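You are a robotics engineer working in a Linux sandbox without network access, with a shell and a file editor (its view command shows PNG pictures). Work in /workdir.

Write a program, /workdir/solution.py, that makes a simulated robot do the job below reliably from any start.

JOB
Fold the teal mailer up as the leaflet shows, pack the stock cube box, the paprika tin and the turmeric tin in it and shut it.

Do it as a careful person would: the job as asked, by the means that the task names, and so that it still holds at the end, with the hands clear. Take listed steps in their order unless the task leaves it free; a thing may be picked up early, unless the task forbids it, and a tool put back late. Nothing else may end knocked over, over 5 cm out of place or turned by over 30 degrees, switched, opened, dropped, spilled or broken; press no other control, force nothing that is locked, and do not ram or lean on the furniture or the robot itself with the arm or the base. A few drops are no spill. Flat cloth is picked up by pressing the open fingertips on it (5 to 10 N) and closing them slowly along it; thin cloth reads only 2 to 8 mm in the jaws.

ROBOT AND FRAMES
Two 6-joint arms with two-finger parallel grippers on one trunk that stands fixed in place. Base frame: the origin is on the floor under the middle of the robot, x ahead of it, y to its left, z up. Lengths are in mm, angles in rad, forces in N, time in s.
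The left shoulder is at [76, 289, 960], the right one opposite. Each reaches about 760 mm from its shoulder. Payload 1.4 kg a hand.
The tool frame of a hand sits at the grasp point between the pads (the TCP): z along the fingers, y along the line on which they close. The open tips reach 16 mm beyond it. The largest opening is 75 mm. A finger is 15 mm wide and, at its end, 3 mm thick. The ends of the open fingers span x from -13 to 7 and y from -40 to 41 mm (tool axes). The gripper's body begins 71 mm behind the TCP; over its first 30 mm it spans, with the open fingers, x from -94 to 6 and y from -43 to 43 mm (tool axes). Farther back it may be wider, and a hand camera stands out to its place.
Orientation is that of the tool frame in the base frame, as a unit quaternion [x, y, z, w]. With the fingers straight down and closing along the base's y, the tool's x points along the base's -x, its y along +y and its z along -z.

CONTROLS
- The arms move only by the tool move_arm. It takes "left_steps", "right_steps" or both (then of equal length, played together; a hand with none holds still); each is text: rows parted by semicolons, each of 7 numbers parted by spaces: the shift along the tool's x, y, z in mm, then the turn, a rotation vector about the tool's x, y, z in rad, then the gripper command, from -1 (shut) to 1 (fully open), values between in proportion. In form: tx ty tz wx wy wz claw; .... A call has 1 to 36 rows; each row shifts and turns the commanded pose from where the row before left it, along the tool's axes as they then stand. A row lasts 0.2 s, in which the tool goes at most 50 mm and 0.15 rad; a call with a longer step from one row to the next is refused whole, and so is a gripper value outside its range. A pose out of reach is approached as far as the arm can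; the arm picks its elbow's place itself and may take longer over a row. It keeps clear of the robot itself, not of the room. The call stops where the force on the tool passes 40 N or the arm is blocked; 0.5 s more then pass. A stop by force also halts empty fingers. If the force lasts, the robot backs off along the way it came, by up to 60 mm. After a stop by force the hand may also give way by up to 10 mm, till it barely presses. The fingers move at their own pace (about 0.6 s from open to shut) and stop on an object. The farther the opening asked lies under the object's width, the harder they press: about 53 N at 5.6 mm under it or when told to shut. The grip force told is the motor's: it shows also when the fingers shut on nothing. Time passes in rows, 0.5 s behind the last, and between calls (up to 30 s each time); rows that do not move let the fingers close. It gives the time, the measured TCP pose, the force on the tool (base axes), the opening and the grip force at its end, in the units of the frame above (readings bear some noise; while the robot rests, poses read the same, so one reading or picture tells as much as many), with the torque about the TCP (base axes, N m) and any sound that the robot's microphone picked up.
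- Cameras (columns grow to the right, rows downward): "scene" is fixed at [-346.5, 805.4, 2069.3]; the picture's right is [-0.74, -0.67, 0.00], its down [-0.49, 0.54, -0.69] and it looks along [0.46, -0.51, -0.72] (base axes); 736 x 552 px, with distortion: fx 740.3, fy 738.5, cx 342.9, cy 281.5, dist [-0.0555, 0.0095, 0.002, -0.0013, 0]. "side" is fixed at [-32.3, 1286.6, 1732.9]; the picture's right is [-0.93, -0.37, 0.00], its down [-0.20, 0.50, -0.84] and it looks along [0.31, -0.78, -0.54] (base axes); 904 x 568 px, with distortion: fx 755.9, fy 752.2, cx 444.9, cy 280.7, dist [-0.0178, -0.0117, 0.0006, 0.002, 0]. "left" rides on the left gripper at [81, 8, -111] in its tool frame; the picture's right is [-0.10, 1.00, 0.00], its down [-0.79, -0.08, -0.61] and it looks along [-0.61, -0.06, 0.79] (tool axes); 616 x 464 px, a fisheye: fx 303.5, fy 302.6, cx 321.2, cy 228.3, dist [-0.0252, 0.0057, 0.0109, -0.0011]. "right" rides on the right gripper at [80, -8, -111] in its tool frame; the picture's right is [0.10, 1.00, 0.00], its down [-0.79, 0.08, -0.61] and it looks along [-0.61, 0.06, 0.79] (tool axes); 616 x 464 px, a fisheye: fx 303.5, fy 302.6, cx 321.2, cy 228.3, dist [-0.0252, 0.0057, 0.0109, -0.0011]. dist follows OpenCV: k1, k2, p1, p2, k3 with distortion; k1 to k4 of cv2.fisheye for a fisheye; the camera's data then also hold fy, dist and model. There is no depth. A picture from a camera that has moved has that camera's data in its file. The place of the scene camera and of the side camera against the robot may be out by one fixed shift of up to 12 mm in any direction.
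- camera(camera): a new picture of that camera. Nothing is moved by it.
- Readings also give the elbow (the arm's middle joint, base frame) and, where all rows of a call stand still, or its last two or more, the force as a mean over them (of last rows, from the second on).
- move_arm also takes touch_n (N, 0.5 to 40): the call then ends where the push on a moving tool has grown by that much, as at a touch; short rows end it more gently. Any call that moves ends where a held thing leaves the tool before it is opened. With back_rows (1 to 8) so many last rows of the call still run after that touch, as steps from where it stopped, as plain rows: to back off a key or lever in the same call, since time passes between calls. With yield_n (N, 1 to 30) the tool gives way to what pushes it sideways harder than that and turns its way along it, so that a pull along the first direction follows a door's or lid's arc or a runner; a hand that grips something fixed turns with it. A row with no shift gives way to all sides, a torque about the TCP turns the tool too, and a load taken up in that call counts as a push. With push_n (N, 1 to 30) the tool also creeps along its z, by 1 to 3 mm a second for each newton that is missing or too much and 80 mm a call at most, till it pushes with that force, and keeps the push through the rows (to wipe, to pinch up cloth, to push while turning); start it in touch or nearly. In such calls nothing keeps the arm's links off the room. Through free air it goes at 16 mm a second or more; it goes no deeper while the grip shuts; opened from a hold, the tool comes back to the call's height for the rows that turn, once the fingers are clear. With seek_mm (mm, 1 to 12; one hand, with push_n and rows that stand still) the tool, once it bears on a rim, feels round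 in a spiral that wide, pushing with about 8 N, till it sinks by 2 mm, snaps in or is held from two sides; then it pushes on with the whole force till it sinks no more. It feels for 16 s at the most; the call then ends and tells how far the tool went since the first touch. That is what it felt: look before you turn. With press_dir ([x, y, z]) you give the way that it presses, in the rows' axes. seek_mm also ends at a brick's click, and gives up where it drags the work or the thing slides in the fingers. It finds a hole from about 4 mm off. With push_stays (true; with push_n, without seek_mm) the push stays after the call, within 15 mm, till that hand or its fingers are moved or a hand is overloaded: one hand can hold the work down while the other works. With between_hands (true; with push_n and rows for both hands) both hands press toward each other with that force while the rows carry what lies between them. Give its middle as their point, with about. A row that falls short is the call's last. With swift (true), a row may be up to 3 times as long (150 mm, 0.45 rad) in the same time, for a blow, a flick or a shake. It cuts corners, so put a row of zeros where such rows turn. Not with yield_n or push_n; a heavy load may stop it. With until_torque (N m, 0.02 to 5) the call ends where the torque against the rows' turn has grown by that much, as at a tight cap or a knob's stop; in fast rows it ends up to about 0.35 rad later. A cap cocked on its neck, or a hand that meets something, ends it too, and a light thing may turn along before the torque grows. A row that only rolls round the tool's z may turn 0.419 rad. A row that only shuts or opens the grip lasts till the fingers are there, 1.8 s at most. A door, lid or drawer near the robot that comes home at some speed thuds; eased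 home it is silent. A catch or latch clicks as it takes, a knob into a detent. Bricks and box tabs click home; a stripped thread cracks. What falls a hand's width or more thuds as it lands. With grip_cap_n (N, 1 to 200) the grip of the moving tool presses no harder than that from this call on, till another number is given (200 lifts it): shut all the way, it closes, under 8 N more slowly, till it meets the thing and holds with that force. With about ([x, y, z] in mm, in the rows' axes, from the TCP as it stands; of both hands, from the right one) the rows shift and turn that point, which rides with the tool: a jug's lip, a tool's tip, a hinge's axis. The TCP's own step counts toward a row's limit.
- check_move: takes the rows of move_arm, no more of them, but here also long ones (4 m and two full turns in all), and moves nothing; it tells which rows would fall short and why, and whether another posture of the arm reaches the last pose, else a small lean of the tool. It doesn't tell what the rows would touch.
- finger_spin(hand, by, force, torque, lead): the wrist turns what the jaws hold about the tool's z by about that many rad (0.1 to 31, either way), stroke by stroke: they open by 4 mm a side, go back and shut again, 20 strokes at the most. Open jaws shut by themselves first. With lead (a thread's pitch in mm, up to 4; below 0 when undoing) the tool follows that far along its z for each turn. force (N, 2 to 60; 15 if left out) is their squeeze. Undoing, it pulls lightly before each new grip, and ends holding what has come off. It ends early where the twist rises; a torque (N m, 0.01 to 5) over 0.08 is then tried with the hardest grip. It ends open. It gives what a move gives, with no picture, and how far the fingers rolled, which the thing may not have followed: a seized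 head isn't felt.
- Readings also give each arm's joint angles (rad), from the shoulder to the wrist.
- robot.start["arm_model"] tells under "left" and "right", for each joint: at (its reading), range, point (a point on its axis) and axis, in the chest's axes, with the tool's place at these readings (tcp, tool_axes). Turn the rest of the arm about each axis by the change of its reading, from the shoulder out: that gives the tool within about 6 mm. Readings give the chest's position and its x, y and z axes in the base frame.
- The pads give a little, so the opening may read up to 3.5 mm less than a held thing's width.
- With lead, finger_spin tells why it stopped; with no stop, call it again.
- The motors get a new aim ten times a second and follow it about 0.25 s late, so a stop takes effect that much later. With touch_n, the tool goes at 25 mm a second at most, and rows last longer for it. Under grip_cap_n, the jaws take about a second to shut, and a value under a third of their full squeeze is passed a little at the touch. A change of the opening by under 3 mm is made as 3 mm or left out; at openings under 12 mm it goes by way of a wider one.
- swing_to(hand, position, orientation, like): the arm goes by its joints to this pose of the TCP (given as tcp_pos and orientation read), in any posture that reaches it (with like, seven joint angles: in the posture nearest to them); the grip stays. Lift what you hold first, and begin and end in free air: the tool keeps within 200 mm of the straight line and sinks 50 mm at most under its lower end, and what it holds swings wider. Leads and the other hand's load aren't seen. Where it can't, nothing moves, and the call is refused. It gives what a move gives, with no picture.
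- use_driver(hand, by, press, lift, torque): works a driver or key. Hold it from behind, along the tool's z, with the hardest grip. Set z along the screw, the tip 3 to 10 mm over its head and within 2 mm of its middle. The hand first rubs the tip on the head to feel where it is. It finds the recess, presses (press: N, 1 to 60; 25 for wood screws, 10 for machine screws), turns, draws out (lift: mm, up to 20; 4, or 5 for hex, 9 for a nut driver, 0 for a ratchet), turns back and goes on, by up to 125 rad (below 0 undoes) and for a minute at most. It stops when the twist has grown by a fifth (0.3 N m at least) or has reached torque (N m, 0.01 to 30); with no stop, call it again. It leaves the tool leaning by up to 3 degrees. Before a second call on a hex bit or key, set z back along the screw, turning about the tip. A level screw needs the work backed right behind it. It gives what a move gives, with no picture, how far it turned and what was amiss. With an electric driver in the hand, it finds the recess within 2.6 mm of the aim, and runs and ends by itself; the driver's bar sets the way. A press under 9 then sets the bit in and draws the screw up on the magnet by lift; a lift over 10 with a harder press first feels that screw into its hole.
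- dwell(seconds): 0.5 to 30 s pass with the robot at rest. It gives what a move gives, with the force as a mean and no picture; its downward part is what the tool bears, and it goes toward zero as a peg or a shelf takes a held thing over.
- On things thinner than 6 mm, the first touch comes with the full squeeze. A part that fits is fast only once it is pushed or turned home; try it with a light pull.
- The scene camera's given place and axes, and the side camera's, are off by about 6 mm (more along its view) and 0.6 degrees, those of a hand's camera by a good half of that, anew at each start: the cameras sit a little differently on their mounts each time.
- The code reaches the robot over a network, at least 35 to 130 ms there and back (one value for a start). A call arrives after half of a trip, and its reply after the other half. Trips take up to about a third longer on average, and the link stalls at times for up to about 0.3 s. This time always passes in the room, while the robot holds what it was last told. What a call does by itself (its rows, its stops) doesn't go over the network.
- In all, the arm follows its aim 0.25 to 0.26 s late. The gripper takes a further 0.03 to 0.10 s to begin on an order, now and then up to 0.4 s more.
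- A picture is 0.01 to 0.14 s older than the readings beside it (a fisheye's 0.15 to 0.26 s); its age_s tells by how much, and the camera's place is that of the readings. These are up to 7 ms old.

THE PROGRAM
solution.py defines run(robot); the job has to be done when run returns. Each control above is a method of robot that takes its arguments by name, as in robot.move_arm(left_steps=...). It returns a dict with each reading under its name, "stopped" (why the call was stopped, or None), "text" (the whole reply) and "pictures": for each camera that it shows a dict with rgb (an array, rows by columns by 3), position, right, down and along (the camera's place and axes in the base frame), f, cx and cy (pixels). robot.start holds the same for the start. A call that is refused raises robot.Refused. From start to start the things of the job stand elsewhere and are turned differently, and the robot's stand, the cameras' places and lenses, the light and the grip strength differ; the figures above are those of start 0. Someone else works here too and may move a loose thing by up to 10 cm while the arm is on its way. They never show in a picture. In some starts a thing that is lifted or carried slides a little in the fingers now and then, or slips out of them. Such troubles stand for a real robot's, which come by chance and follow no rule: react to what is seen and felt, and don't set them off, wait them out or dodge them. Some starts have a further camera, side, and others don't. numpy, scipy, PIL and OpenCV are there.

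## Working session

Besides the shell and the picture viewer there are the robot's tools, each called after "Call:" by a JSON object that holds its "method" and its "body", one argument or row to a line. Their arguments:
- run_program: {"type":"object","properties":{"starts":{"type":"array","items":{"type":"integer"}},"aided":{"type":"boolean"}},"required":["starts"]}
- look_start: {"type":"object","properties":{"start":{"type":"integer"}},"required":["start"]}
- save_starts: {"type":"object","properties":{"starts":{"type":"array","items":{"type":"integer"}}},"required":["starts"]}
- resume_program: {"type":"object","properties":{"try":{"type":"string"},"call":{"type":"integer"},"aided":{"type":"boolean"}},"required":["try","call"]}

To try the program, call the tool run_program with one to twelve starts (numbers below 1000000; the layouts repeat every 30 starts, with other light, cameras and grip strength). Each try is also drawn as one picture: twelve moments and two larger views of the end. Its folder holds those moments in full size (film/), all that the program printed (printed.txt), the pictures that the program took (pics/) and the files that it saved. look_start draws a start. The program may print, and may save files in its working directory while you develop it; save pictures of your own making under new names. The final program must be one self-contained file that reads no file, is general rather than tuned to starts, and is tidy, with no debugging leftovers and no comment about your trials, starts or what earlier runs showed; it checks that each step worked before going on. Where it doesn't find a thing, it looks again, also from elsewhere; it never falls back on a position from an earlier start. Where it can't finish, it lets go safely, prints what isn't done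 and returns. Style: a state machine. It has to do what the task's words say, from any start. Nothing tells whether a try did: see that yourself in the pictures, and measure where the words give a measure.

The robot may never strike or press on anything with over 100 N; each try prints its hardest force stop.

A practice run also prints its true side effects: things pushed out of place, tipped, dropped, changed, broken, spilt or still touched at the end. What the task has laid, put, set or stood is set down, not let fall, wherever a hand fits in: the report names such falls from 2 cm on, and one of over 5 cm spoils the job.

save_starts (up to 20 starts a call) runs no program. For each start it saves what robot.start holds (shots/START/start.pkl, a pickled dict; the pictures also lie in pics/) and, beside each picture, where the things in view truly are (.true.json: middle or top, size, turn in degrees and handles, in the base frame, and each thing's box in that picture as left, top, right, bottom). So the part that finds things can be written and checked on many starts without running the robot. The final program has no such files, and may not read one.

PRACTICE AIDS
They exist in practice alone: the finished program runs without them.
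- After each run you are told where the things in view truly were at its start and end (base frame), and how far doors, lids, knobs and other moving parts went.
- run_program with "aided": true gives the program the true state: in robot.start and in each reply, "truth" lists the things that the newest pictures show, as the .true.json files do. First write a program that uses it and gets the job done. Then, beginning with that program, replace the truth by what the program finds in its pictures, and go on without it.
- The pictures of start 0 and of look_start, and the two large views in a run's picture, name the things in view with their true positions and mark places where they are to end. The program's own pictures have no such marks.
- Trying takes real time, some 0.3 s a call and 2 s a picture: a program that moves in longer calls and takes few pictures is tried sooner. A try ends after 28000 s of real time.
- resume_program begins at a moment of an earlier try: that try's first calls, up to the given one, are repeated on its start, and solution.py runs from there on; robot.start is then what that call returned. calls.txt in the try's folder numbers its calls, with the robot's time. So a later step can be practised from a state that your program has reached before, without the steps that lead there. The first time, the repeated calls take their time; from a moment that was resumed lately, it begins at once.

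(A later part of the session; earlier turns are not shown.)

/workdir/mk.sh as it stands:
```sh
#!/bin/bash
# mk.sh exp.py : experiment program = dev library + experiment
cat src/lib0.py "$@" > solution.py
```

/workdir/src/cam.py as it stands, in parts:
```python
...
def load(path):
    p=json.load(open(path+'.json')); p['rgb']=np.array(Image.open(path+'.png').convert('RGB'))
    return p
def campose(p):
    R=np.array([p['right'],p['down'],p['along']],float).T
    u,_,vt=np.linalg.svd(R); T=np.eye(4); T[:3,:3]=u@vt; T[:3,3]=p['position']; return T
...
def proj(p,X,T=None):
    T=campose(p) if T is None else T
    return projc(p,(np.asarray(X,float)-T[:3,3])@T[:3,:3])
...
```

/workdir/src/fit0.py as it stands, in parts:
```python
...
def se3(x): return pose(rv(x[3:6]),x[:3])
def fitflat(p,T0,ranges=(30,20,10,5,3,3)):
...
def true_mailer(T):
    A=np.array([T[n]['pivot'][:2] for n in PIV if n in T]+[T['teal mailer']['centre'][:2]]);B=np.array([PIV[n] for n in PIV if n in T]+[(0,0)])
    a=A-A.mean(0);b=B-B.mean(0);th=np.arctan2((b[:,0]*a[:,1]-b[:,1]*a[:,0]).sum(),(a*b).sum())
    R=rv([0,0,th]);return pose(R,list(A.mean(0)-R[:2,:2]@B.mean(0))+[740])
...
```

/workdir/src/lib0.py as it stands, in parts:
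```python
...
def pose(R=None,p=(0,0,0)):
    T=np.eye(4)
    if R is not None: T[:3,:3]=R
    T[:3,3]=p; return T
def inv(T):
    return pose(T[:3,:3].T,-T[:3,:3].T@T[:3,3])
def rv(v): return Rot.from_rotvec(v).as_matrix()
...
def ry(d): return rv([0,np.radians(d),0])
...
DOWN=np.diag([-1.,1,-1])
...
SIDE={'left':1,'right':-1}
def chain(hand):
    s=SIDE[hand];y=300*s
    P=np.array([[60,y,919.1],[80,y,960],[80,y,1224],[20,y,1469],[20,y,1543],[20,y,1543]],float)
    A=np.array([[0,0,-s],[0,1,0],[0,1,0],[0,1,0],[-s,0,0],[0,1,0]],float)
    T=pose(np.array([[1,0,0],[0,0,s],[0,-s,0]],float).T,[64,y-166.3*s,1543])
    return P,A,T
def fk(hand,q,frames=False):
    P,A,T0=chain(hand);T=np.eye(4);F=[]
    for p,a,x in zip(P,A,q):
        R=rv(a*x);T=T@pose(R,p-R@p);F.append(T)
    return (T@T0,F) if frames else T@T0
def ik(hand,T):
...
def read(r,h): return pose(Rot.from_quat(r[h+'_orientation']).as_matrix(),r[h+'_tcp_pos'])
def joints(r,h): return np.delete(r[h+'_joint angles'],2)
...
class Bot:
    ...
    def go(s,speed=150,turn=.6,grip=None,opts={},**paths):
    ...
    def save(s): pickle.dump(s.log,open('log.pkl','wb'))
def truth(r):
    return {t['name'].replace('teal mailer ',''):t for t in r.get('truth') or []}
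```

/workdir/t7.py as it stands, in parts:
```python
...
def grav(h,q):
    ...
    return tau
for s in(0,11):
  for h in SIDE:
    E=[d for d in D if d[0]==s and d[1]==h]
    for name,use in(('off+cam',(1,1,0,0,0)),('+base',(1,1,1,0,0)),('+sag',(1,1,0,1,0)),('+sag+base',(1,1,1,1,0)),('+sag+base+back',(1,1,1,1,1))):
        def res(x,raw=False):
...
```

View /tmp/a.png

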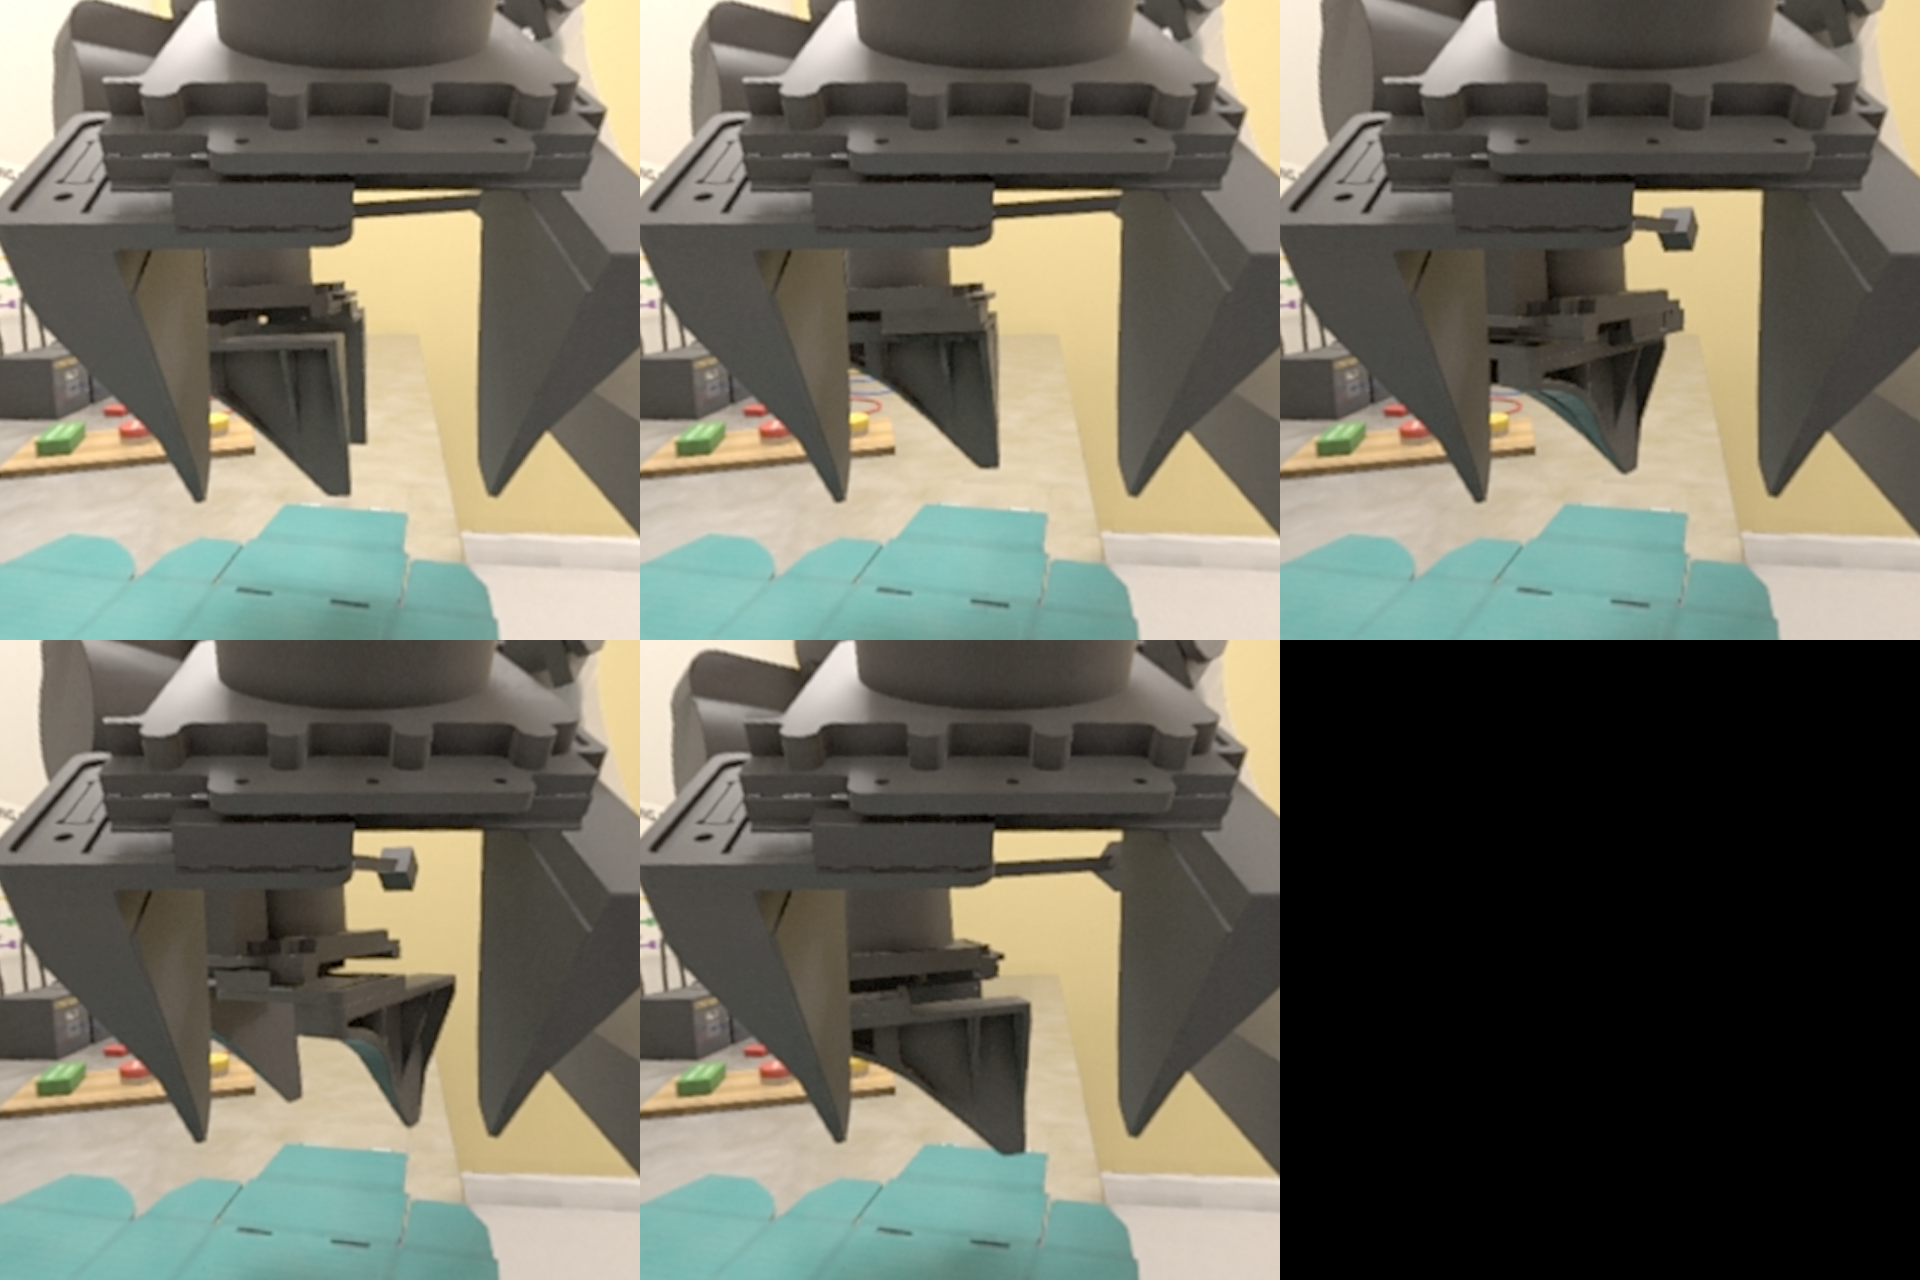

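```bash
cd /workdir; cat > t9.py <<'E'
import sys; sys.path.insert(0,'src')
from fit0 import *
np.set_printoptions(precision=2,suppress=True,linewidth=200)
def jac(h,q):
    T,F=fk(h,q,True);Pp,A,_=chain(h);J=np.zeros((6,6))
    for j in range(6):
        p=F[j][:3,:3]@Pp[j]+F[j][:3,3];a=F[j][:3,:3]@A[j];J[:3,j]=np.cross(a,T[:3,3]-p)/1000;J[3:,j]=a
    return J
for s in (0,11):
  L=pickle.load(open(f'runs/004_start{s}/log.pkl','rb'))
  for h in SIDE:
    E=[];Tq=[]
    for e in L:
        if e['cam']!=h: continue
        q=ik(h,read(e['r'],h));q=joints(e['r'],h);E.append(ik(h,e['cmd'][h])-q);Tq.append(-jac(h,q).T@np.r_[e['r'][h+'_ft_force'],e['r'][h+'_ft_torque']])
    E=np.array(E);Tq=np.array(Tq)
    k=(E*Tq).sum(0)/(E*E).sum(0);print(s,h,'K',k,'res',(Tq-E*k).std(0),'tau',abs(Tq).mean(0),'deg',np.degrees(abs(E).mean(0)))
print(np.c_[np.degrees(E),Tq])
E
python3 t9.py
```

```text
0 left K [ 73.99  -5.54  67.17 -47.78  -3.37  11.33] res [0.28 0.35 0.92 0.61 0.12 0.09] tau [0.34 0.32 0.98 0.71 0.11 0.12] deg [0.21 0.57 0.48 0.46 0.34 0.35]
0 right K [ 29.8  -28.1  100.8  -56.61   2.09   4.75] res [0.34 0.53 0.98 1.12 0.13 0.13] tau [0.33 0.64 1.35 1.13 0.1  0.11] deg [0.22 0.92 0.63 0.33 0.26 0.26]
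11 left K [  1.5  -59.3  111.61 -87.01  -1.49   5.75] res [0.39 0.43 0.84 0.82 0.12 0.07] tau [0.33 0.56 1.25 0.86 0.11 0.06] deg [0.13 0.56 0.49 0.48 0.23 0.4 ]
11 right K [ 70.45  -7.37  75.45 -39.64  -6.79  12.19] res [0.43 0.37 0.8  0.8  0.17 0.1 ] tau [0.44 0.42 1.13 0.83 0.16 0.09] deg [0.14 0.75 0.59 0.41 0.33 0.28]
[[ 0.17  0.56 -0.41 -0.44 -0.35 -0.43 -0.35 -0.23 -1.34 -0.98  0.16 -0.18]
 [ 0.38 -0.67  0.43 -0.06  0.54  0.31  0.17 -0.12  0.54  0.41 -0.05  0.07]
 [-0.   -0.65 -0.3   0.17 -0.01 -0.23 -0.47 -0.8  -0.87 -0.36  0.15 -0.11]
 [ 0.25  0.98 -1.05  0.72  0.34  0.42  0.82 -0.57 -1.7  -1.17 -0.24  0.04]
 [-0.14  0.81 -0.78  0.49 -0.02  0.36  0.44 -0.73 -1.84 -1.58  0.01  0.29]
 [-0.25 -0.81  0.15 -0.41 -0.57 -0.41 -0.68  0.19  1.42  1.14  0.27 -0.05]
 [-0.03 -0.4  -0.84  0.86 -0.27 -0.08 -0.35 -0.68 -0.35  0.03  0.09 -0.03]
 [ 0.1   0.78 -0.6   0.42  0.09  0.34 -0.1  -0.14 -0.67 -0.79  0.03  0.04]
 [ 0.01 -0.88  0.79 -0.63  0.27 -0.11 -0.54  0.44  1.21  0.84  0.24 -0.01]
 [ 0.12 -0.8   0.31 -0.31  0.64  0.32  0.74 -0.48 -0.49 -0.17 -0.19  0.02]
 [ 0.07  1.24 -1.36 -0.03 -0.39 -0.23  0.34 -0.   -1.27 -1.01 -0.19  0.13]
 [-0.22  0.4   0.02 -0.41  0.45 -0.17 -0.28 -0.65 -1.82 -1.48  0.25  0.1 ]]
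```

```bash
cd /workdir; cat > e3.py <<'E'
def run(robot):
    b=Bot(robot);D=[]
    for P,t in(([400,190,830],0),([540,200,830],-35)):
        T0={h:pose(ry(t)@DOWN,np.array(P)*[1,SIDE[h],1]) for h in SIDE};b.go(**T0)
        q0={h:ik(h,T0[h]) for h in SIDE}
        for a in [1,2,3,2.5,2,1.5,1,0.5,0,-.5,-1,-2,-3,-2.5,-2,-1.5,-1,-.5,0,0,3,-3,3]:
            qc={h:q0[h]+np.radians(a)*np.array([1,1,-1,1,1,1]) for h in SIDE}
            b.go(speed=60,**{h:fk(h,qc[h]) for h in SIDE})
            D.append((a,{h:(qc[h],joints(b.r,h),ik(h,read(b.r,h))) for h in SIDE}))
    pickle.dump(D,open('d.pkl','wb'))
E
./mk.sh e3.py
```

```text
(no output)
```

Call:
{"method": "run_program", "body": {
  "starts": [11],
  "aided": true
}}

```text
start 11: the program ran to its end; ended at 43 s after 48 calls; force stops 0; side effects: none; picture: runs/006_start11/film.png
truly, at the start (base frame, mm): teal mailer middle [364.0, 84.0, 741.0], turned -96.0 degrees; stock cube box middle [683.0, -249.0, 762.0], turned -71.0 degrees; teal mailer inside top [368.0, 84.0, 743.0], turned -96.0 degrees; paprika tin middle [603.0, -277.0, 762.0], turned -71.0 degrees; turmeric tin middle [523.0, -305.0, 762.0], turned -71.0 degrees; teal mailer front wall middle [277.0, 93.0, 741.0], turned to 0.0 degrees (shut 90.0, open 0.0); teal mailer right front ear middle [265.0, -27.0, 741.0], turned to -0.0 degrees (shut 90.0, open 0.0); teal mailer right outer wall middle [351.0, -43.0, 741.0], turned to -0.0 degrees (shut 90.0, open 0.0); teal mailer right wall top middle [347.0, -75.0, 741.0], turned to 0.0 degrees (shut 90.0, open 0.0); teal mailer right inner wall middle [344.0, -107.0, 741.0], turned to 0.0 degrees (shut 90.0, open 0.0); teal mailer left front ear middle [290.0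, 214.0, 741.0], turned to -0.0 degrees (shut 90.0, open 0.0); teal mailer back wall middle [452.0, 75.0, 741.0], turned to -0.0 degrees (shut 90.0, open 0.0); teal mailer right back ear middle [437.0, -45.0, 741.0], turned to 0.0 degrees (shut 90.0, open 0.0); teal mailer left outer wall middle [377.0, 211.0, 741.0], turned to -0.0 degrees (shut 90.0, open 0.0); teal mailer left wall top middle [381.0, 243.0, 741.0], turned to 0.0 degrees (shut 90.0, open 0.0); teal mailer left back ear middle [463.0, 195.0, 741.0], turned to 0.0 degrees (shut 90.0, open 0.0)
truly, at the end (base frame, mm): teal mailer middle [364.0, 84.0, 741.0], turned -96.0 degrees; stock cube box middle [683.0, -249.0, 762.0], turned -71.0 degrees; teal mailer inside top [368.0, 84.0, 743.0], turned -96.0 degrees; paprika tin middle [603.0, -277.0, 762.0], turned -71.0 degrees; turmeric tin middle [523.0, -305.0, 762.0], turned -71.0 degrees; teal mailer left lid wing middle [550.0, 173.0, 741.0], turned to 0.0 degrees (shut 90.0, open 0.0); teal mailer left back ear middle [463.0, 195.0, 741.0], turned to 0.0 degrees (shut 90.0, open 0.0); goods board middle [603.0, -277.0, 746.0], turned -71.0 degrees; teal mailer lid middle [537.0, 66.0, 741.0], turned to -0.0 degrees (shut 90.0, open 0.0); teal mailer back wall middle [452.0, 75.0, 741.0], turned to -0.0 degrees (shut 90.0, open 0.0); teal mailer right lid wing middle [527.0, -42.0, 741.0], turned to 0.0 degrees (shut 90.0, open 0.0); teal mailer tuck flap middle [620.0, 57.0, 741.0], turned to -0.0 degrees (shut 90.0, open 0.0); teal mailer left outer wall middle [377.0, 211.0, 741.0], turned to -0.0 degrees (shut 90.0, open 0.0); teal mailer left wall top middle [381.0, 243.0, 741.0], turned to 0.0 degrees (shut 90.0, open 0.0); teal mailer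 right back ear middle [437.0, -45.0, 741.0], turned to 0.0 degrees (shut 90.0, open 0.0); teal mailer left inner wall middle [384.0, 275.0, 741.0], turned to 0.0 degrees (shut 90.0, open 0.0)
truly, parts that move: teal mailer front wall turns from 90 (shut) to 0 (open) degrees: 0 at the start, 0 to 0 on the way, 0 at the end; teal mailer right front ear turns from 90 (shut) to 0 (open) degrees: -0 at the start, -0 to -0 on the way, -0 at the end; teal mailer right outer wall turns from 90 (shut) to 0 (open) degrees: -0 at the start, -0 to -0 on the way, -0 at the end; teal mailer right wall top turns from 90 (shut) to 0 (open) degrees: 0 at the start, 0 to 0 on the way, 0 at the end; teal mailer right inner wall turns from 90 (shut) to 0 (open) degrees: 0 at the start, 0 to 0 on the way, 0 at the end; teal mailer left front ear turns from 90 (shut) to 0 (open) degrees: -0 at the start, -0 to -0 on the way, -0 at the end; teal mailer back wall turns from 90 (shut) to 0 (open) degrees: -0 at the start, -0 to -0 on the way, -0 at the end; teal mailer right back ear turns from 90 (shut) to 0 (open) degrees: 0 at the start, 0 to 0 on the way, 0 at the end
```

```bash
cd /workdir; python3 - <<'E'
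import pickle,glob,numpy as np
np.set_printoptions(precision=2,suppress=True,linewidth=200)
D=pickle.load(open(sorted(glob.glob('runs/*/d.pkl'))[-1],'rb'))
for a,d in D: print(f'{a:5.1f}',*[np.degrees(d[h][0]-d[h][1])*[1,1,-1,1,1,1] for h in d])
E
```

```text
  1.0 [0.31 0.93 1.13 0.49 0.42 0.2 ] [0.31 0.41 0.21 0.09 0.42 0.48]
  2.0 [0.17 0.9  0.93 0.46 0.33 0.17] [0.11 0.61 0.58 0.4  0.38 0.39]
  3.0 [0.19 0.52 0.38 0.08 0.18 0.36] [0.19 0.52 0.21 0.2  0.58 0.48]
  2.5 [-0.19  0.02 -0.12 -0.19 -0.2  -0.14] [-0.14  0.02 -0.29 -0.13  0.08 -0.02]
  2.0 [-0.12 -0.36 -0.39 -0.52 -0.07 -0.12] [-0.29 -0.48 -0.68 -0.63 -0.07 -0.24]
  1.5 [-0.11 -0.8  -0.09 -0.21 -0.17 -0.33] [-0.33 -0.86 -0.38 -0.33 -0.52 -0.33]
  1.0 [-0.2  -0.79 -0.3  -0.31 -0.5  -0.61] [-0.43 -0.9  -0.42 -0.43 -0.62 -0.49]
  0.5 [-0.19 -0.66 -0.17 -0.13 -0.31 -0.13] [-0.3  -0.89 -0.4  -0.13 -0.49 -0.42]
  0.0 [-0.23 -0.87 -0.39 -0.51 -0.41 -0.29] [-0.4  -0.76 -0.27 -0.34 -0.53 -0.69]
 -0.5 [-0.1  -0.57 -0.08 -0.32 -0.23 -0.33] [-0.21 -0.8  -0.31 -0.21 -0.28 -0.21]
 -1.0 [-0.2  -0.67 -0.07 -0.19 -0.5  -0.54] [-0.31 -0.96 -0.47 -0.42 -0.38 -0.43]
 -2.0 [-0.22 -0.98 -0.5  -0.62 -0.58 -0.4 ] [-0.11 -0.75 -0.61 -0.39 -0.52  0.  ]
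 -3.0 [-0.19 -0.66 -0.29 -0.3  -0.49 -0.54] [-0.31 -0.78 -0.52 -0.53 -0.61 -0.19]
 -2.5 [-0.04 -0.16  0.21 -0.32 -0.11 -0.09] [-0.04 -0.28 -0.02 -0.03 -0.22 -0.04]
 -2.0 [ 0.06  0.22  0.13 -0.33  0.11  0.06] [0.29 0.11 0.42 0.18 0.22 0.41]
 -1.5 [0.28 0.61 0.63 0.28 0.49 0.5 ] [ 0.16  0.44  0.12 -0.12  0.32  0.5 ]
 -1.0 [0.2  0.42 0.22 0.09 0.42 0.6 ] [0.26 0.53 0.39 0.26 0.31 0.2 ]
 -0.5 [0.19 0.52 0.32 0.19 0.41 0.3 ] [0.07 0.63 0.49 0.36 0.18 0.07]
  0.0 [0.29 0.5  0.53 0.41 0.5  0.46] [0.29 0.5  0.42 0.18 0.62 0.4 ]
  0.0 [0.29 0.62 0.53 0.41 0.5  0.46] [0.29 0.5  0.42 0.18 0.62 0.4 ]
  3.0 [0.31 0.7  0.38 0.2  0.3  0.19] [0.19 0.64 0.38 0.31 0.52 0.36]
 -3.0 [-0.31 -0.66 -0.52 -0.42 -0.72 -0.59] [-0.31 -0.49  0.11  0.1  -0.72 -0.19]
  3.0 [0.19 0.7  0.72 0.48 0.12 0.31] [0.19 0.64 0.72 0.48 0.3  0.36]
  1.0 [ 0.39  0.71  0.11 -0.26  0.42  0.22] [0.16 0.77 0.4  0.14 0.3  0.1 ]
  2.0 [ 0.25  0.28  0.02 -0.17  0.33  0.3 ] [0.07 0.57 0.42 0.46 0.33 0.24]
  3.0 [ 0.39  0.19 -0.18 -0.03  0.64  0.33] [0.16 0.71 0.39 0.02 0.41 0.1 ]
  2.5 [ 0.17 -0.19 -0.68 -0.53  0.14 -0.06] [-0.11  0.09 -0.4  -0.36  0.14 -0.17]
  2.0 [-0.21 -0.69 -0.5  -0.46 -0.36 -0.5 ] [-0.21 -0.41 -0.27 -0.17 -0.36 -0.5 ]
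  1.5 [-0.02 -1.19 -1.   -1.08 -0.17 -0.26] [-0.31 -0.79 -0.71 -0.56 -0.57 -0.2 ]
  1.0 [-0.12 -1.01 -0.69 -0.77 -0.27 -0.3 ] [-0.24 -0.89 -0.41 -0.37 -0.5  -0.07]
  0.5 [-0.11 -1.11 -0.91 -1.16 -0.37 -0.17] [-0.11 -0.93 -0.51 -0.47 -0.37 -0.17]
  0.0 [-0.15 -0.8  -0.32 -0.34 -0.07 -0.15] [-0.15 -1.03 -0.6  -0.74 -0.3  -0.1 ]
 -0.5 [-0.31 -1.13 -0.7  -0.84 -0.39 -0.48] [-0.25 -0.79 -0.19 -0.33 -0.45 -0.37]
 -1.0 [-0.35 -1.   -0.29 -0.37 -0.55 -0.29] [-0.12 -0.83 -0.4  -0.42 -0.49 -0.06]
 -2.0 [-0.32 -0.91 -0.31 -0.34 -0.58 -0.61] [-0.14 -1.08 -0.89 -0.85 -0.4  -0.21]
 -3.0 [-0.23 -0.88 -0.17 -0.25 -0.49 -0.29] [-0.06 -1.   -0.8  -0.65 -0.2  -0.17]
 -2.5 [-0.01 -0.5   0.33  0.25 -0.16  0.1 ] [ 0.16 -0.5  -0.3  -0.26  0.13  0.1 ]
 -2.0 [0.09 0.   0.6  0.24 0.23 0.43] [0.37 0.   0.2  0.12 0.51 0.31]
 -1.5 [0.07 0.5  0.42 0.34 0.32 0.29] [0.07 0.39 0.59 0.62 0.21 0.29]
 -1.0 [0.17 0.72 0.52 0.44 0.25 0.39] [0.28 0.72 0.8  0.78 0.31 0.34]
 -0.5 [0.15 0.47 0.33 0.08 0.35 0.32] [0.15 0.59 0.39 0.25 0.35 0.32]
  0.0 [0.08 0.57 0.6  0.46 0.22 0.31] [0.19 0.51 0.48 0.46 0.05 0.31]
  0.0 [0.08 0.57 0.6  0.46 0.22 0.31] [0.19 0.57 0.43 0.23 0.11 0.31]
  3.0 [-0.01  0.76  0.73  0.42  0.01  0.1 ] [0.27 0.59 0.22 0.02 0.3  0.33]
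 -3.0 [-0.23 -1.   -0.97 -1.16 -0.49 -0.4 ] [-0.11 -0.88 -0.57 -0.65 -0.37 -0.17]
  3.0 [0.27 0.76 0.79 0.54 0.24 0.33] [0.1  0.76 1.02 0.94 0.24 0.1 ]
```

```bash
cd /workdir; cat > t10.py <<'E'
import sys; sys.path.insert(0,'src')
from fit0 import *
np.set_printoptions(precision=3,suppress=True,linewidth=200)
rows=[]
for h in SIDE:
  o=[];Xs=[]
  for s in range(30):
    d=pickle.load(open(f'shots/{s}/start.pkl','rb'));p=d['pictures'][h];X=inv(fk(h,ik(h,read(d,h))))@campose(p);Xs.append(np.r_[X[:3,3],Rot.from_matrix(X[:3,:3]).as_rotvec(),p['f'],p['cx'],p['cy']])
  Xs=np.array(Xs);print(h,Xs.mean(0),Xs.std(0));X=se3(Xs.mean(0))
  for s in(0,1,2,6):
    d=pickle.load(open(f'shots/{s}/start.pkl','rb'));p=d['pictures'][h]
    for sy in(-1,1):
        c=proj(p,[0,sy*42,4],X);x0,y0=int(c[0]-28),int(c[1]-30);S=4
        im=cv2.resize(p['rgb'][y0:y0+70,x0:x0+56],None,fx=S,fy=S,interpolation=cv2.INTER_CUBIC)
        f=lambda P:np.int32(((proj(p,P,X)-[x0,y0]+.5)*S-.5)*16)
        for y in(37.5,40.5):
            k=(y-37.5)*3.5
            cv2.polylines(im,[f([(6,sy*(y+k),-20),(6,sy*y,16),(-5,sy*y,16),(-40,sy*(y+k),-20)])],False,(255,0,0),1,cv2.LINE_AA,4)
        o.append(im)
  rows.append(np.hstack(o))
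Image.fromarray(np.vstack(rows)).save('/tmp/a.png')
E
python3 t10.py
```

```text
left [  80.374    7.825 -111.108   -0.497   -0.547    1.601  303.5    321.2    228.3  ] [0.286 0.259 0.143 0.001 0.001 0.001 0.    0.    0.   ]
right [  80.278   -7.957 -110.965   -0.534   -0.484    1.415  303.5    321.2    228.3  ] [0.568 0.514 0.147 0.001 0.001 0.001 0.    0.    0.   ]
```

View /tmp/a.png

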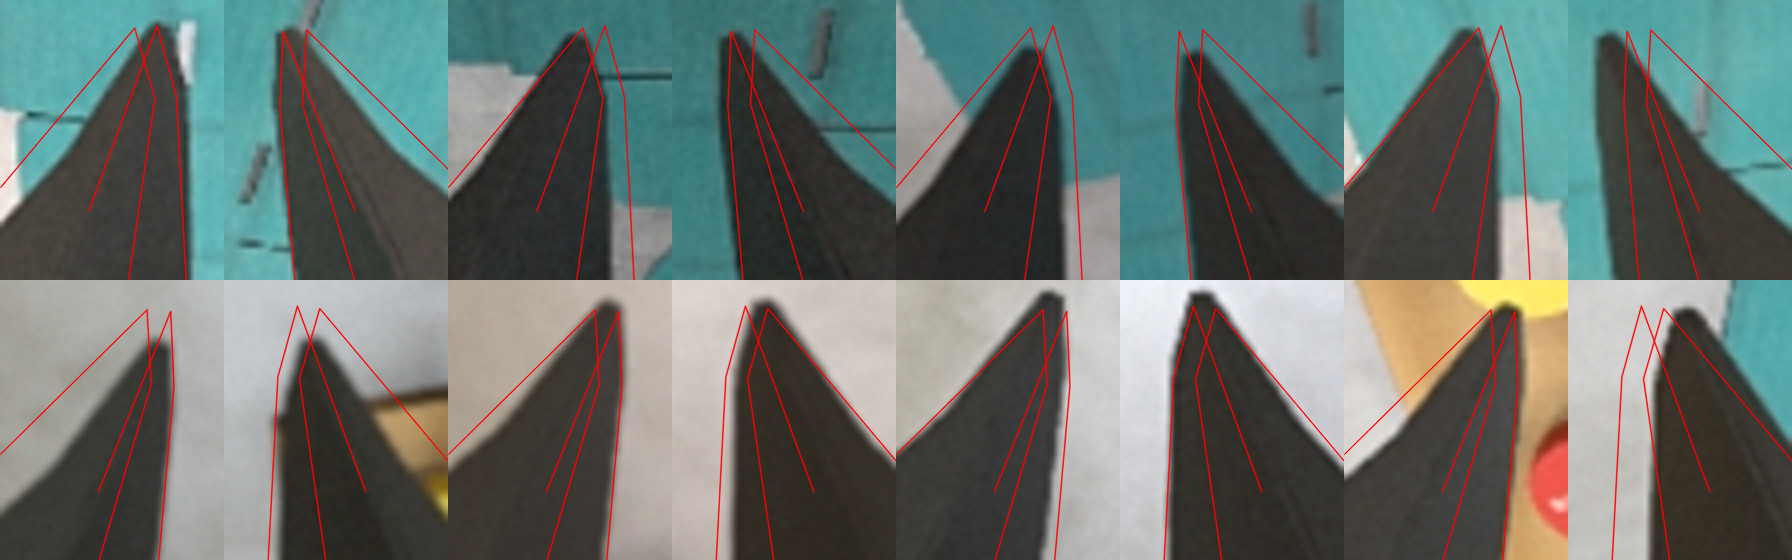

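```bash
cd /workdir; cat > t11.py <<'E'
import sys; sys.path.insert(0,'src')
from fit0 import *
np.set_printoptions(precision=2,suppress=True,linewidth=200)
def fedges(m,sy,half=37.5):
    xb,xb2,yo,yo2,yi=m
    return [((xb,sy*(half+yi),16),(xb2,sy*(half+yi),-20),.08,.95,14,-sy),((6,sy*(half+yi),16),(xb,sy*(half+yi),16),.15,.8,5,-sy),((6,sy*(half+yo),16),(6,sy*(half+yo2),-4),.08,.95,14,sy),((6,sy*(half+.7),16),(6,sy*(half+2),16),0,1,3,0)]
def fpts(m):
    P=[];D=[];S=[]
    for sy in(-1,1):
        for a,b,t0,t1,n,side in fedges(m[:5] if sy<0 else m[5:],sy):
            a=np.array(a,float);b=np.array(b,float);t=np.linspace(t0,t1,n)[:,None];P+=list(a+t*(b-a));D+=[(b-a)/np.linalg.norm(b-a)]*n;S+=[side]*n
    return np.array(P),np.array(D),np.array(S)
def observe(p,X,m,rng):
    P,D,S=fpts(m);uv=proj(p,P,X);t=proj(p,P+D,X)-uv;n=np.c_[-t[:,1],t[:,0]];n/=np.linalg.norm(n,axis=1)[:,None]
    n*=np.where(S!=0,np.sign(n[:,0]*S),-np.sign(n[:,1]))[:,None]
    o=np.arange(-rng-1.5,rng+1.6,.25);g=p['rgb'].astype(np.float32)[...,1];q=uv[:,None]+o[None,:,None]*n[:,None]
    v=map_coordinates(g,[q[...,1],q[...,0]],order=1);d=v[:,12:]-v[:,:-12];d=d*(v[:,:-12]<95);k=d.argmax(1);ok=(d.max(1)>30)&(k>0)&(k<d.shape[1]-1)
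    # half-level crossing
    off=[]
    for i in range(len(P)):
        w=v[i,k[i]:k[i]+13];off.append(o[k[i]]+.25*np.interp((w[0]+w[-1])/2,np.maximum.accumulate(w),np.arange(13)))
    return uv+np.array(off)[:,None]*n,n,ok
m=np.array([-5,-40,2.7,9,0]*2,float);Z=[]
for h in SIDE:
  X0=se3({'left':[80.4,7.8,-111.1,-.497,-.547,1.601],'right':[80.3,-8,-111,-.534,-.484,1.415]}[h])
  for s in range(30):
    Z.append([pickle.load(open(f'shots/{s}/start.pkl','rb'))['pictures'][h],X0,np.zeros(6),None])
for it in range(3):
  for z in Z:
    p,X0,x,_=z
    for rng in((12,6,3) if it==0 else (3,)):
        obs,n,ok=observe(p,X0@se3(x),m,rng);P=fpts(m)[0]
        f=lambda x:np.r_[((proj(p,P,X0@se3(x))-obs)*n).sum(1)*ok/.4,x[:3]/2.,x[3:]/.005]
        x=least_squares(f,x,loss='soft_l1').x
    z[2]=x;z[3]=(obs,n,ok,np.median(abs(f(x)[:-6]))*.4)
  g=lambda m:np.concatenate([((proj(p,fpts(m)[0],X0@se3(x))-o[0])*o[1]).sum(1)*o[2] for p,X0,x,o in Z]+[m[[4,9]]*100])
  m=least_squares(g,m,loss='soft_l1',f_scale=.4).x
  x=np.array([z[2] for z in Z])*[1,1,1,57,57,57];print(m,np.mean([z[3][3] for z in Z]),np.max([z[3][3] for z in Z]),min(z[3][2].mean() for z in Z));print(x[:30].mean(0),x[30:].mean(0),x.std(0))
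print(x[11],x[41],x[0],x[30])
E
python3 t11.py
```

```text
[ -5.11 -31.03   3.87   7.02  -0.27  -5.17 -31.43   3.84   7.11  -0.26] 0.7708307001557437 0.975563813299268 0.75
[-0.31 -2.11  2.56  0.05  0.02 -0.27] [ 0.1  -1.85  1.18  0.02 -0.01  0.38] [1.86 1.7  3.64 0.22 0.13 0.57]
[ -5.49 -31.53   3.64   7.09  -0.15  -5.54 -31.72   3.62   7.14  -0.14] 0.20133178286122583 0.30754322432214104 0.7083333333333334
[-0.31 -1.44  1.97  0.15  0.   -0.07] [ 0.16 -1.07  0.69  0.16 -0.02  0.11] [1.85 1.88 3.53 0.16 0.17 0.19]
[ -5.81 -31.7    3.51   7.01  -0.02  -5.84 -31.81   3.48   7.06  -0.03] 0.2092331489531274 0.299538731337263 0.9166666666666666
[-0.29 -1.47  1.57  0.01  0.01 -0.06] [-0.01 -1.18  0.34  0.01  0.02  0.07] [1.87 1.86 3.48 0.12 0.12 0.17]
[ 1.76 -1.81 -1.83 -0.05  0.13 -0.08] [-1.24 -0.13 -7.19  0.02 -0.15 -0.1 ] [-0.47  0.12 -5.52 -0.03 -0.03  0.14] [ 0.07 -4.58  1.13  0.23 -0.07  0.14]
```

```bash
cd /workdir; cat > src/fing.py <<'E'
from fit0 import *
FE=[((-6.2,37.5,14.6),(-32.1,37.5,-21.4),14,-1),((3.9,37.5,14.6),(-3.8,37.5,14.6),5,-1),((5.6,41.3,13),(5.6,44.4,-4.4),14,1),((5.6,38.2,14.6),(5.6,39.5,14.6),3,0)]
def fpts():
    P=[];D=[];S=[]
    for sy in(-1,1):
        for a,b,n,side in FE:
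            a=np.array(a)*[1,sy,1];b=np.array(b)*[1,sy,1];t=np.linspace(.08 if n>9 else 0,.95,n)[:,None];P+=list(a+t*(b-a));D+=[(b-a)/np.linalg.norm(b-a)]*n;S+=[side*sy]*n
    return np.array(P),np.array(D),np.array(S)
X0={'left':se3(np.array([80.4,7.8,-111.1,-.497,-.547,1.601])),'right':se3(np.array([80.3,-8,-111,-.534,-.484,1.415]))}
def mount(p,X0):
    P,D,S=fpts();x=np.zeros(6);g=p['rgb'].astype(np.float32)[...,1]
    for rng in(12,6,3,2):
        X=X0@se3(x);uv=proj(p,P,X);t=proj(p,P+D,X)-uv;n=np.c_[-t[:,1],t[:,0]];n/=np.linalg.norm(n,axis=1)[:,None]
        n*=np.where(S!=0,np.sign(n[:,0]*S),-np.sign(n[:,1]))[:,None]
        o=np.arange(-rng-1.5,rng+1.6,.25);q=uv[:,None]+o[None,:,None]*n[:,None]
        v=map_coordinates(g,[q[...,1],q[...,0]],order=1);d=v[:,12:]-v[:,:-12];d=d*(v[:,:-12]<95);k=d.argmax(1);ok=(d.max(1)>30)&(k>0)&(k<d.shape[1]-1)
        off=[o[k[i]]+.25*np.interp((v[i,k[i]]+v[i,k[i]+12])/2,np.maximum.accumulate(v[i,k[i]:k[i]+13]),np.arange(13)) for i in range(len(P))]
        obs=uv+np.array(off)[:,None]*n
        x=least_squares(lambda x:np.r_[((proj(p,P,X0@se3(x))-obs)*n).sum(1)*ok/.4,x[:3]/3.,x[3:]/.005],x,loss='soft_l1').x
    return X0@se3(x),x
E
cat > t12.py <<'E'
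import sys; sys.path.insert(0,'src')
from fing import *
exec(open('t7.py').read().split('D=pickle')[1].split('\n',1)[1].split('for s in(0,11)')[0])
np.set_printoptions(precision=2,suppress=True,linewidth=220)
def fk2(h,q,dl):
    P,A,T0=chain(h);P=P.copy();T0=T0.copy()
    for j,d in ((2,[0,0,dl[0]]),(3,[0,0,dl[1]]),(4,[0,0,dl[2]])):
        P[j:]+=d;T0[:3,3]+=d
    T0[:3,3]+=T0[:3,2]*dl[3]
    T=np.eye(4)
    for p,a,x in zip(P,A,q):
        R=rv(a*x);T=T@pose(R,p-R@p)
    return T@T0
for s in(0,11):
  L=pickle.load(open(f'runs/004_start{s}/log.pkl','rb'));M=true_mailer(truth(L[0]))
  for h in SIDE:
    E=[e for e in L if e['cam']==h];ms=[mount(e['pic'],X0[h])[1] for e in E];X=X0[h]@se3(np.median(ms,0));print(s,h,'mount',np.median(ms,0)[:3],np.std(ms,0)[:3])
    O=[]
    for e in E:
        T,n,r,cov=fitflat(e['pic'],inv(M)@campose(e['pic']));Tr=campose(e['pic'])@inv(X0[h]);q=ik(h,read(e['r'],h))
        cov=cov*.5**2+np.diag([.3**2]*3+[.002**2]*3)
        O.append((q,M@T,np.linalg.cholesky(np.linalg.inv(cov)).T,grav(h,q),np.sign(ik(h,e['cmd'][h])-q)))
    for name,use in(('off',(1,1,0,0,0,0)),('+base',(1,1,1,0,0,0)),('+sag+base',(1,1,1,1,0,0)),('+len',(1,1,1,1,1,0)),('+play',(1,1,1,1,1,1))):
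        def model(x,o):
            return se3(np.r_[x[12:15],x[15:18]/57.3])@fk2(h,o[0]+np.radians(x[:6]+x[18:24]*o[3]+x[30:]*o[4]),x[24:28])
        def cam(x): return X@se3(np.r_[x[6:9],x[9:12]/57.3])
        def res(x,O):
            x=x*np.repeat(use,6);r=[]
            for o in O:
                e=inv(o[1])@model(x,o)@cam(x);r.append(o[2]@np.r_[e[:3,3],Rot.from_matrix(e[:3,:3]).as_rotvec()])
            return np.r_[np.ravel(r),x[:6]/4,x[6:9]/.5,x[9:12]/.3,x[12:15]/6,x[15:18]/.5,x[18:24]/.5,x[24:30]/2,x[30:]/.2]
        x=least_squares(res,np.zeros(36),args=(O,)).x;loo=[]
        for k in range(3):
            xk=least_squares(res,x,args=([o for i,o in enumerate(O) if i%3!=k],),max_nfev=4).x*np.repeat(use,6)
            loo+=[(model(xk,o)-o[1]@inv(cam(xk)))[:3,3] for i,o in enumerate(O) if i%3==k]
        print('  ',name,'chi',(res(x,O)**2).sum().round(),'loo',np.sqrt((np.array(loo)**2).mean(0)),x[np.repeat(use,6)>0] if name=='+play' else '')
E
python3 t12.py
```

```text
0 left mount [-0.58  1.21 -6.74] [0.05 0.06 0.03]
   off chi 852.0 loo [2.13 3.18 1.26] 
   +base chi 201.0 loo [1.03 1.2  0.6 ] 
   +sag+base chi 159.0 loo [0.6  1.3  0.59] 
   +len chi 141.0 loo [0.82 1.53 0.66] 
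   +play chi 71.0 loo [0.69 0.81 0.59] [-0.25  0.47 -1.22  3.03  1.65  2.7  -0.1  -0.04  0.08 -0.11  0.04  0.12 18.57  0.35 -5.88 -0.08 -0.66 -0.66  0.    0.02  0.24  0.12  0.55  0.05  2.   -0.58 -1.6   1.37 -0.   -0.   -0.15 -0.05  0.02 -0.   -0.04 -0.02]
0 right mount [-0.54 -3.51 -0.38] [0.09 0.19 0.06]
   off chi 246.0 loo [0.93 1.32 1.09] 
   +base chi 185.0 loo [1.31 1.25 1.03] 
   +sag+base chi 152.0 loo [1.28 1.14 0.89] 
   +len chi 142.0 loo [1.32 1.18 0.81] 
   +play chi 43.0 loo [0.4  0.47 0.86] [-0.27  0.12  0.4   0.78  0.11  0.27  0.05  0.14  0.21  0.17 -0.11 -0.14 10.15 -1.29 -3.67  0.08 -0.68  0.35 -0.    0.07 -0.18  0.22  0.23  0.03  1.16 -0.06 -1.95  1.24 -0.    0.   -0.15 -0.05 -0.04 -0.   -0.13 -0.04]
11 left mount [ 2.1  -0.58 -3.32] [0.41 0.31 0.04]
   off chi 305.0 loo [1.45 1.77 0.62] 
   +base chi 210.0 loo [1.11 1.5  0.48] 
   +sag+base chi 167.0 loo [0.81 1.38 0.46] 
   +len chi 156.0 loo [0.86 1.53 0.45] 
   +play chi 138.0 loo [1.17 1.56 0.5 ] [-1.1   0.4  -0.98  1.04 -1.75 -6.02  0.07 -0.38 -0.23 -0.21 -0.01 -0.04 10.73 -0.77 -6.63  0.1  -0.65 -0.38  0.    0.02  0.13  0.23  0.28  0.03  1.44 -1.   -0.96  0.84  0.    0.   -0.08  0.03  0.04 -0.02 -0.03 -0.08]
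11 right mount [-1.83  1.17 -8.78] [0.08 0.16 0.08]
   off chi 210.0 loo [0.82 1.54 0.65] 
   +base chi 163.0 loo [0.81 1.31 0.66] 
   +sag+base chi 135.0 loo [0.85 1.12 0.79] 
   +len chi 133.0 loo [0.87 1.19 0.88] 
   +play chi 99.0 loo [0.74 0.95 0.69] [-0.33 -0.93  0.13  0.34 -0.95  1.62  0.14  0.99  0.82  0.12 -0.07 -0.22 10.26  1.02 -1.62  0.29 -0.52  0.37  0.    0.09  0.11  0.42  0.75  0.02 -0.83  0.74  0.4   0.62 -0.   -0.   -0.1   0.    0.07  0.03 -0.03 -0.01]
```

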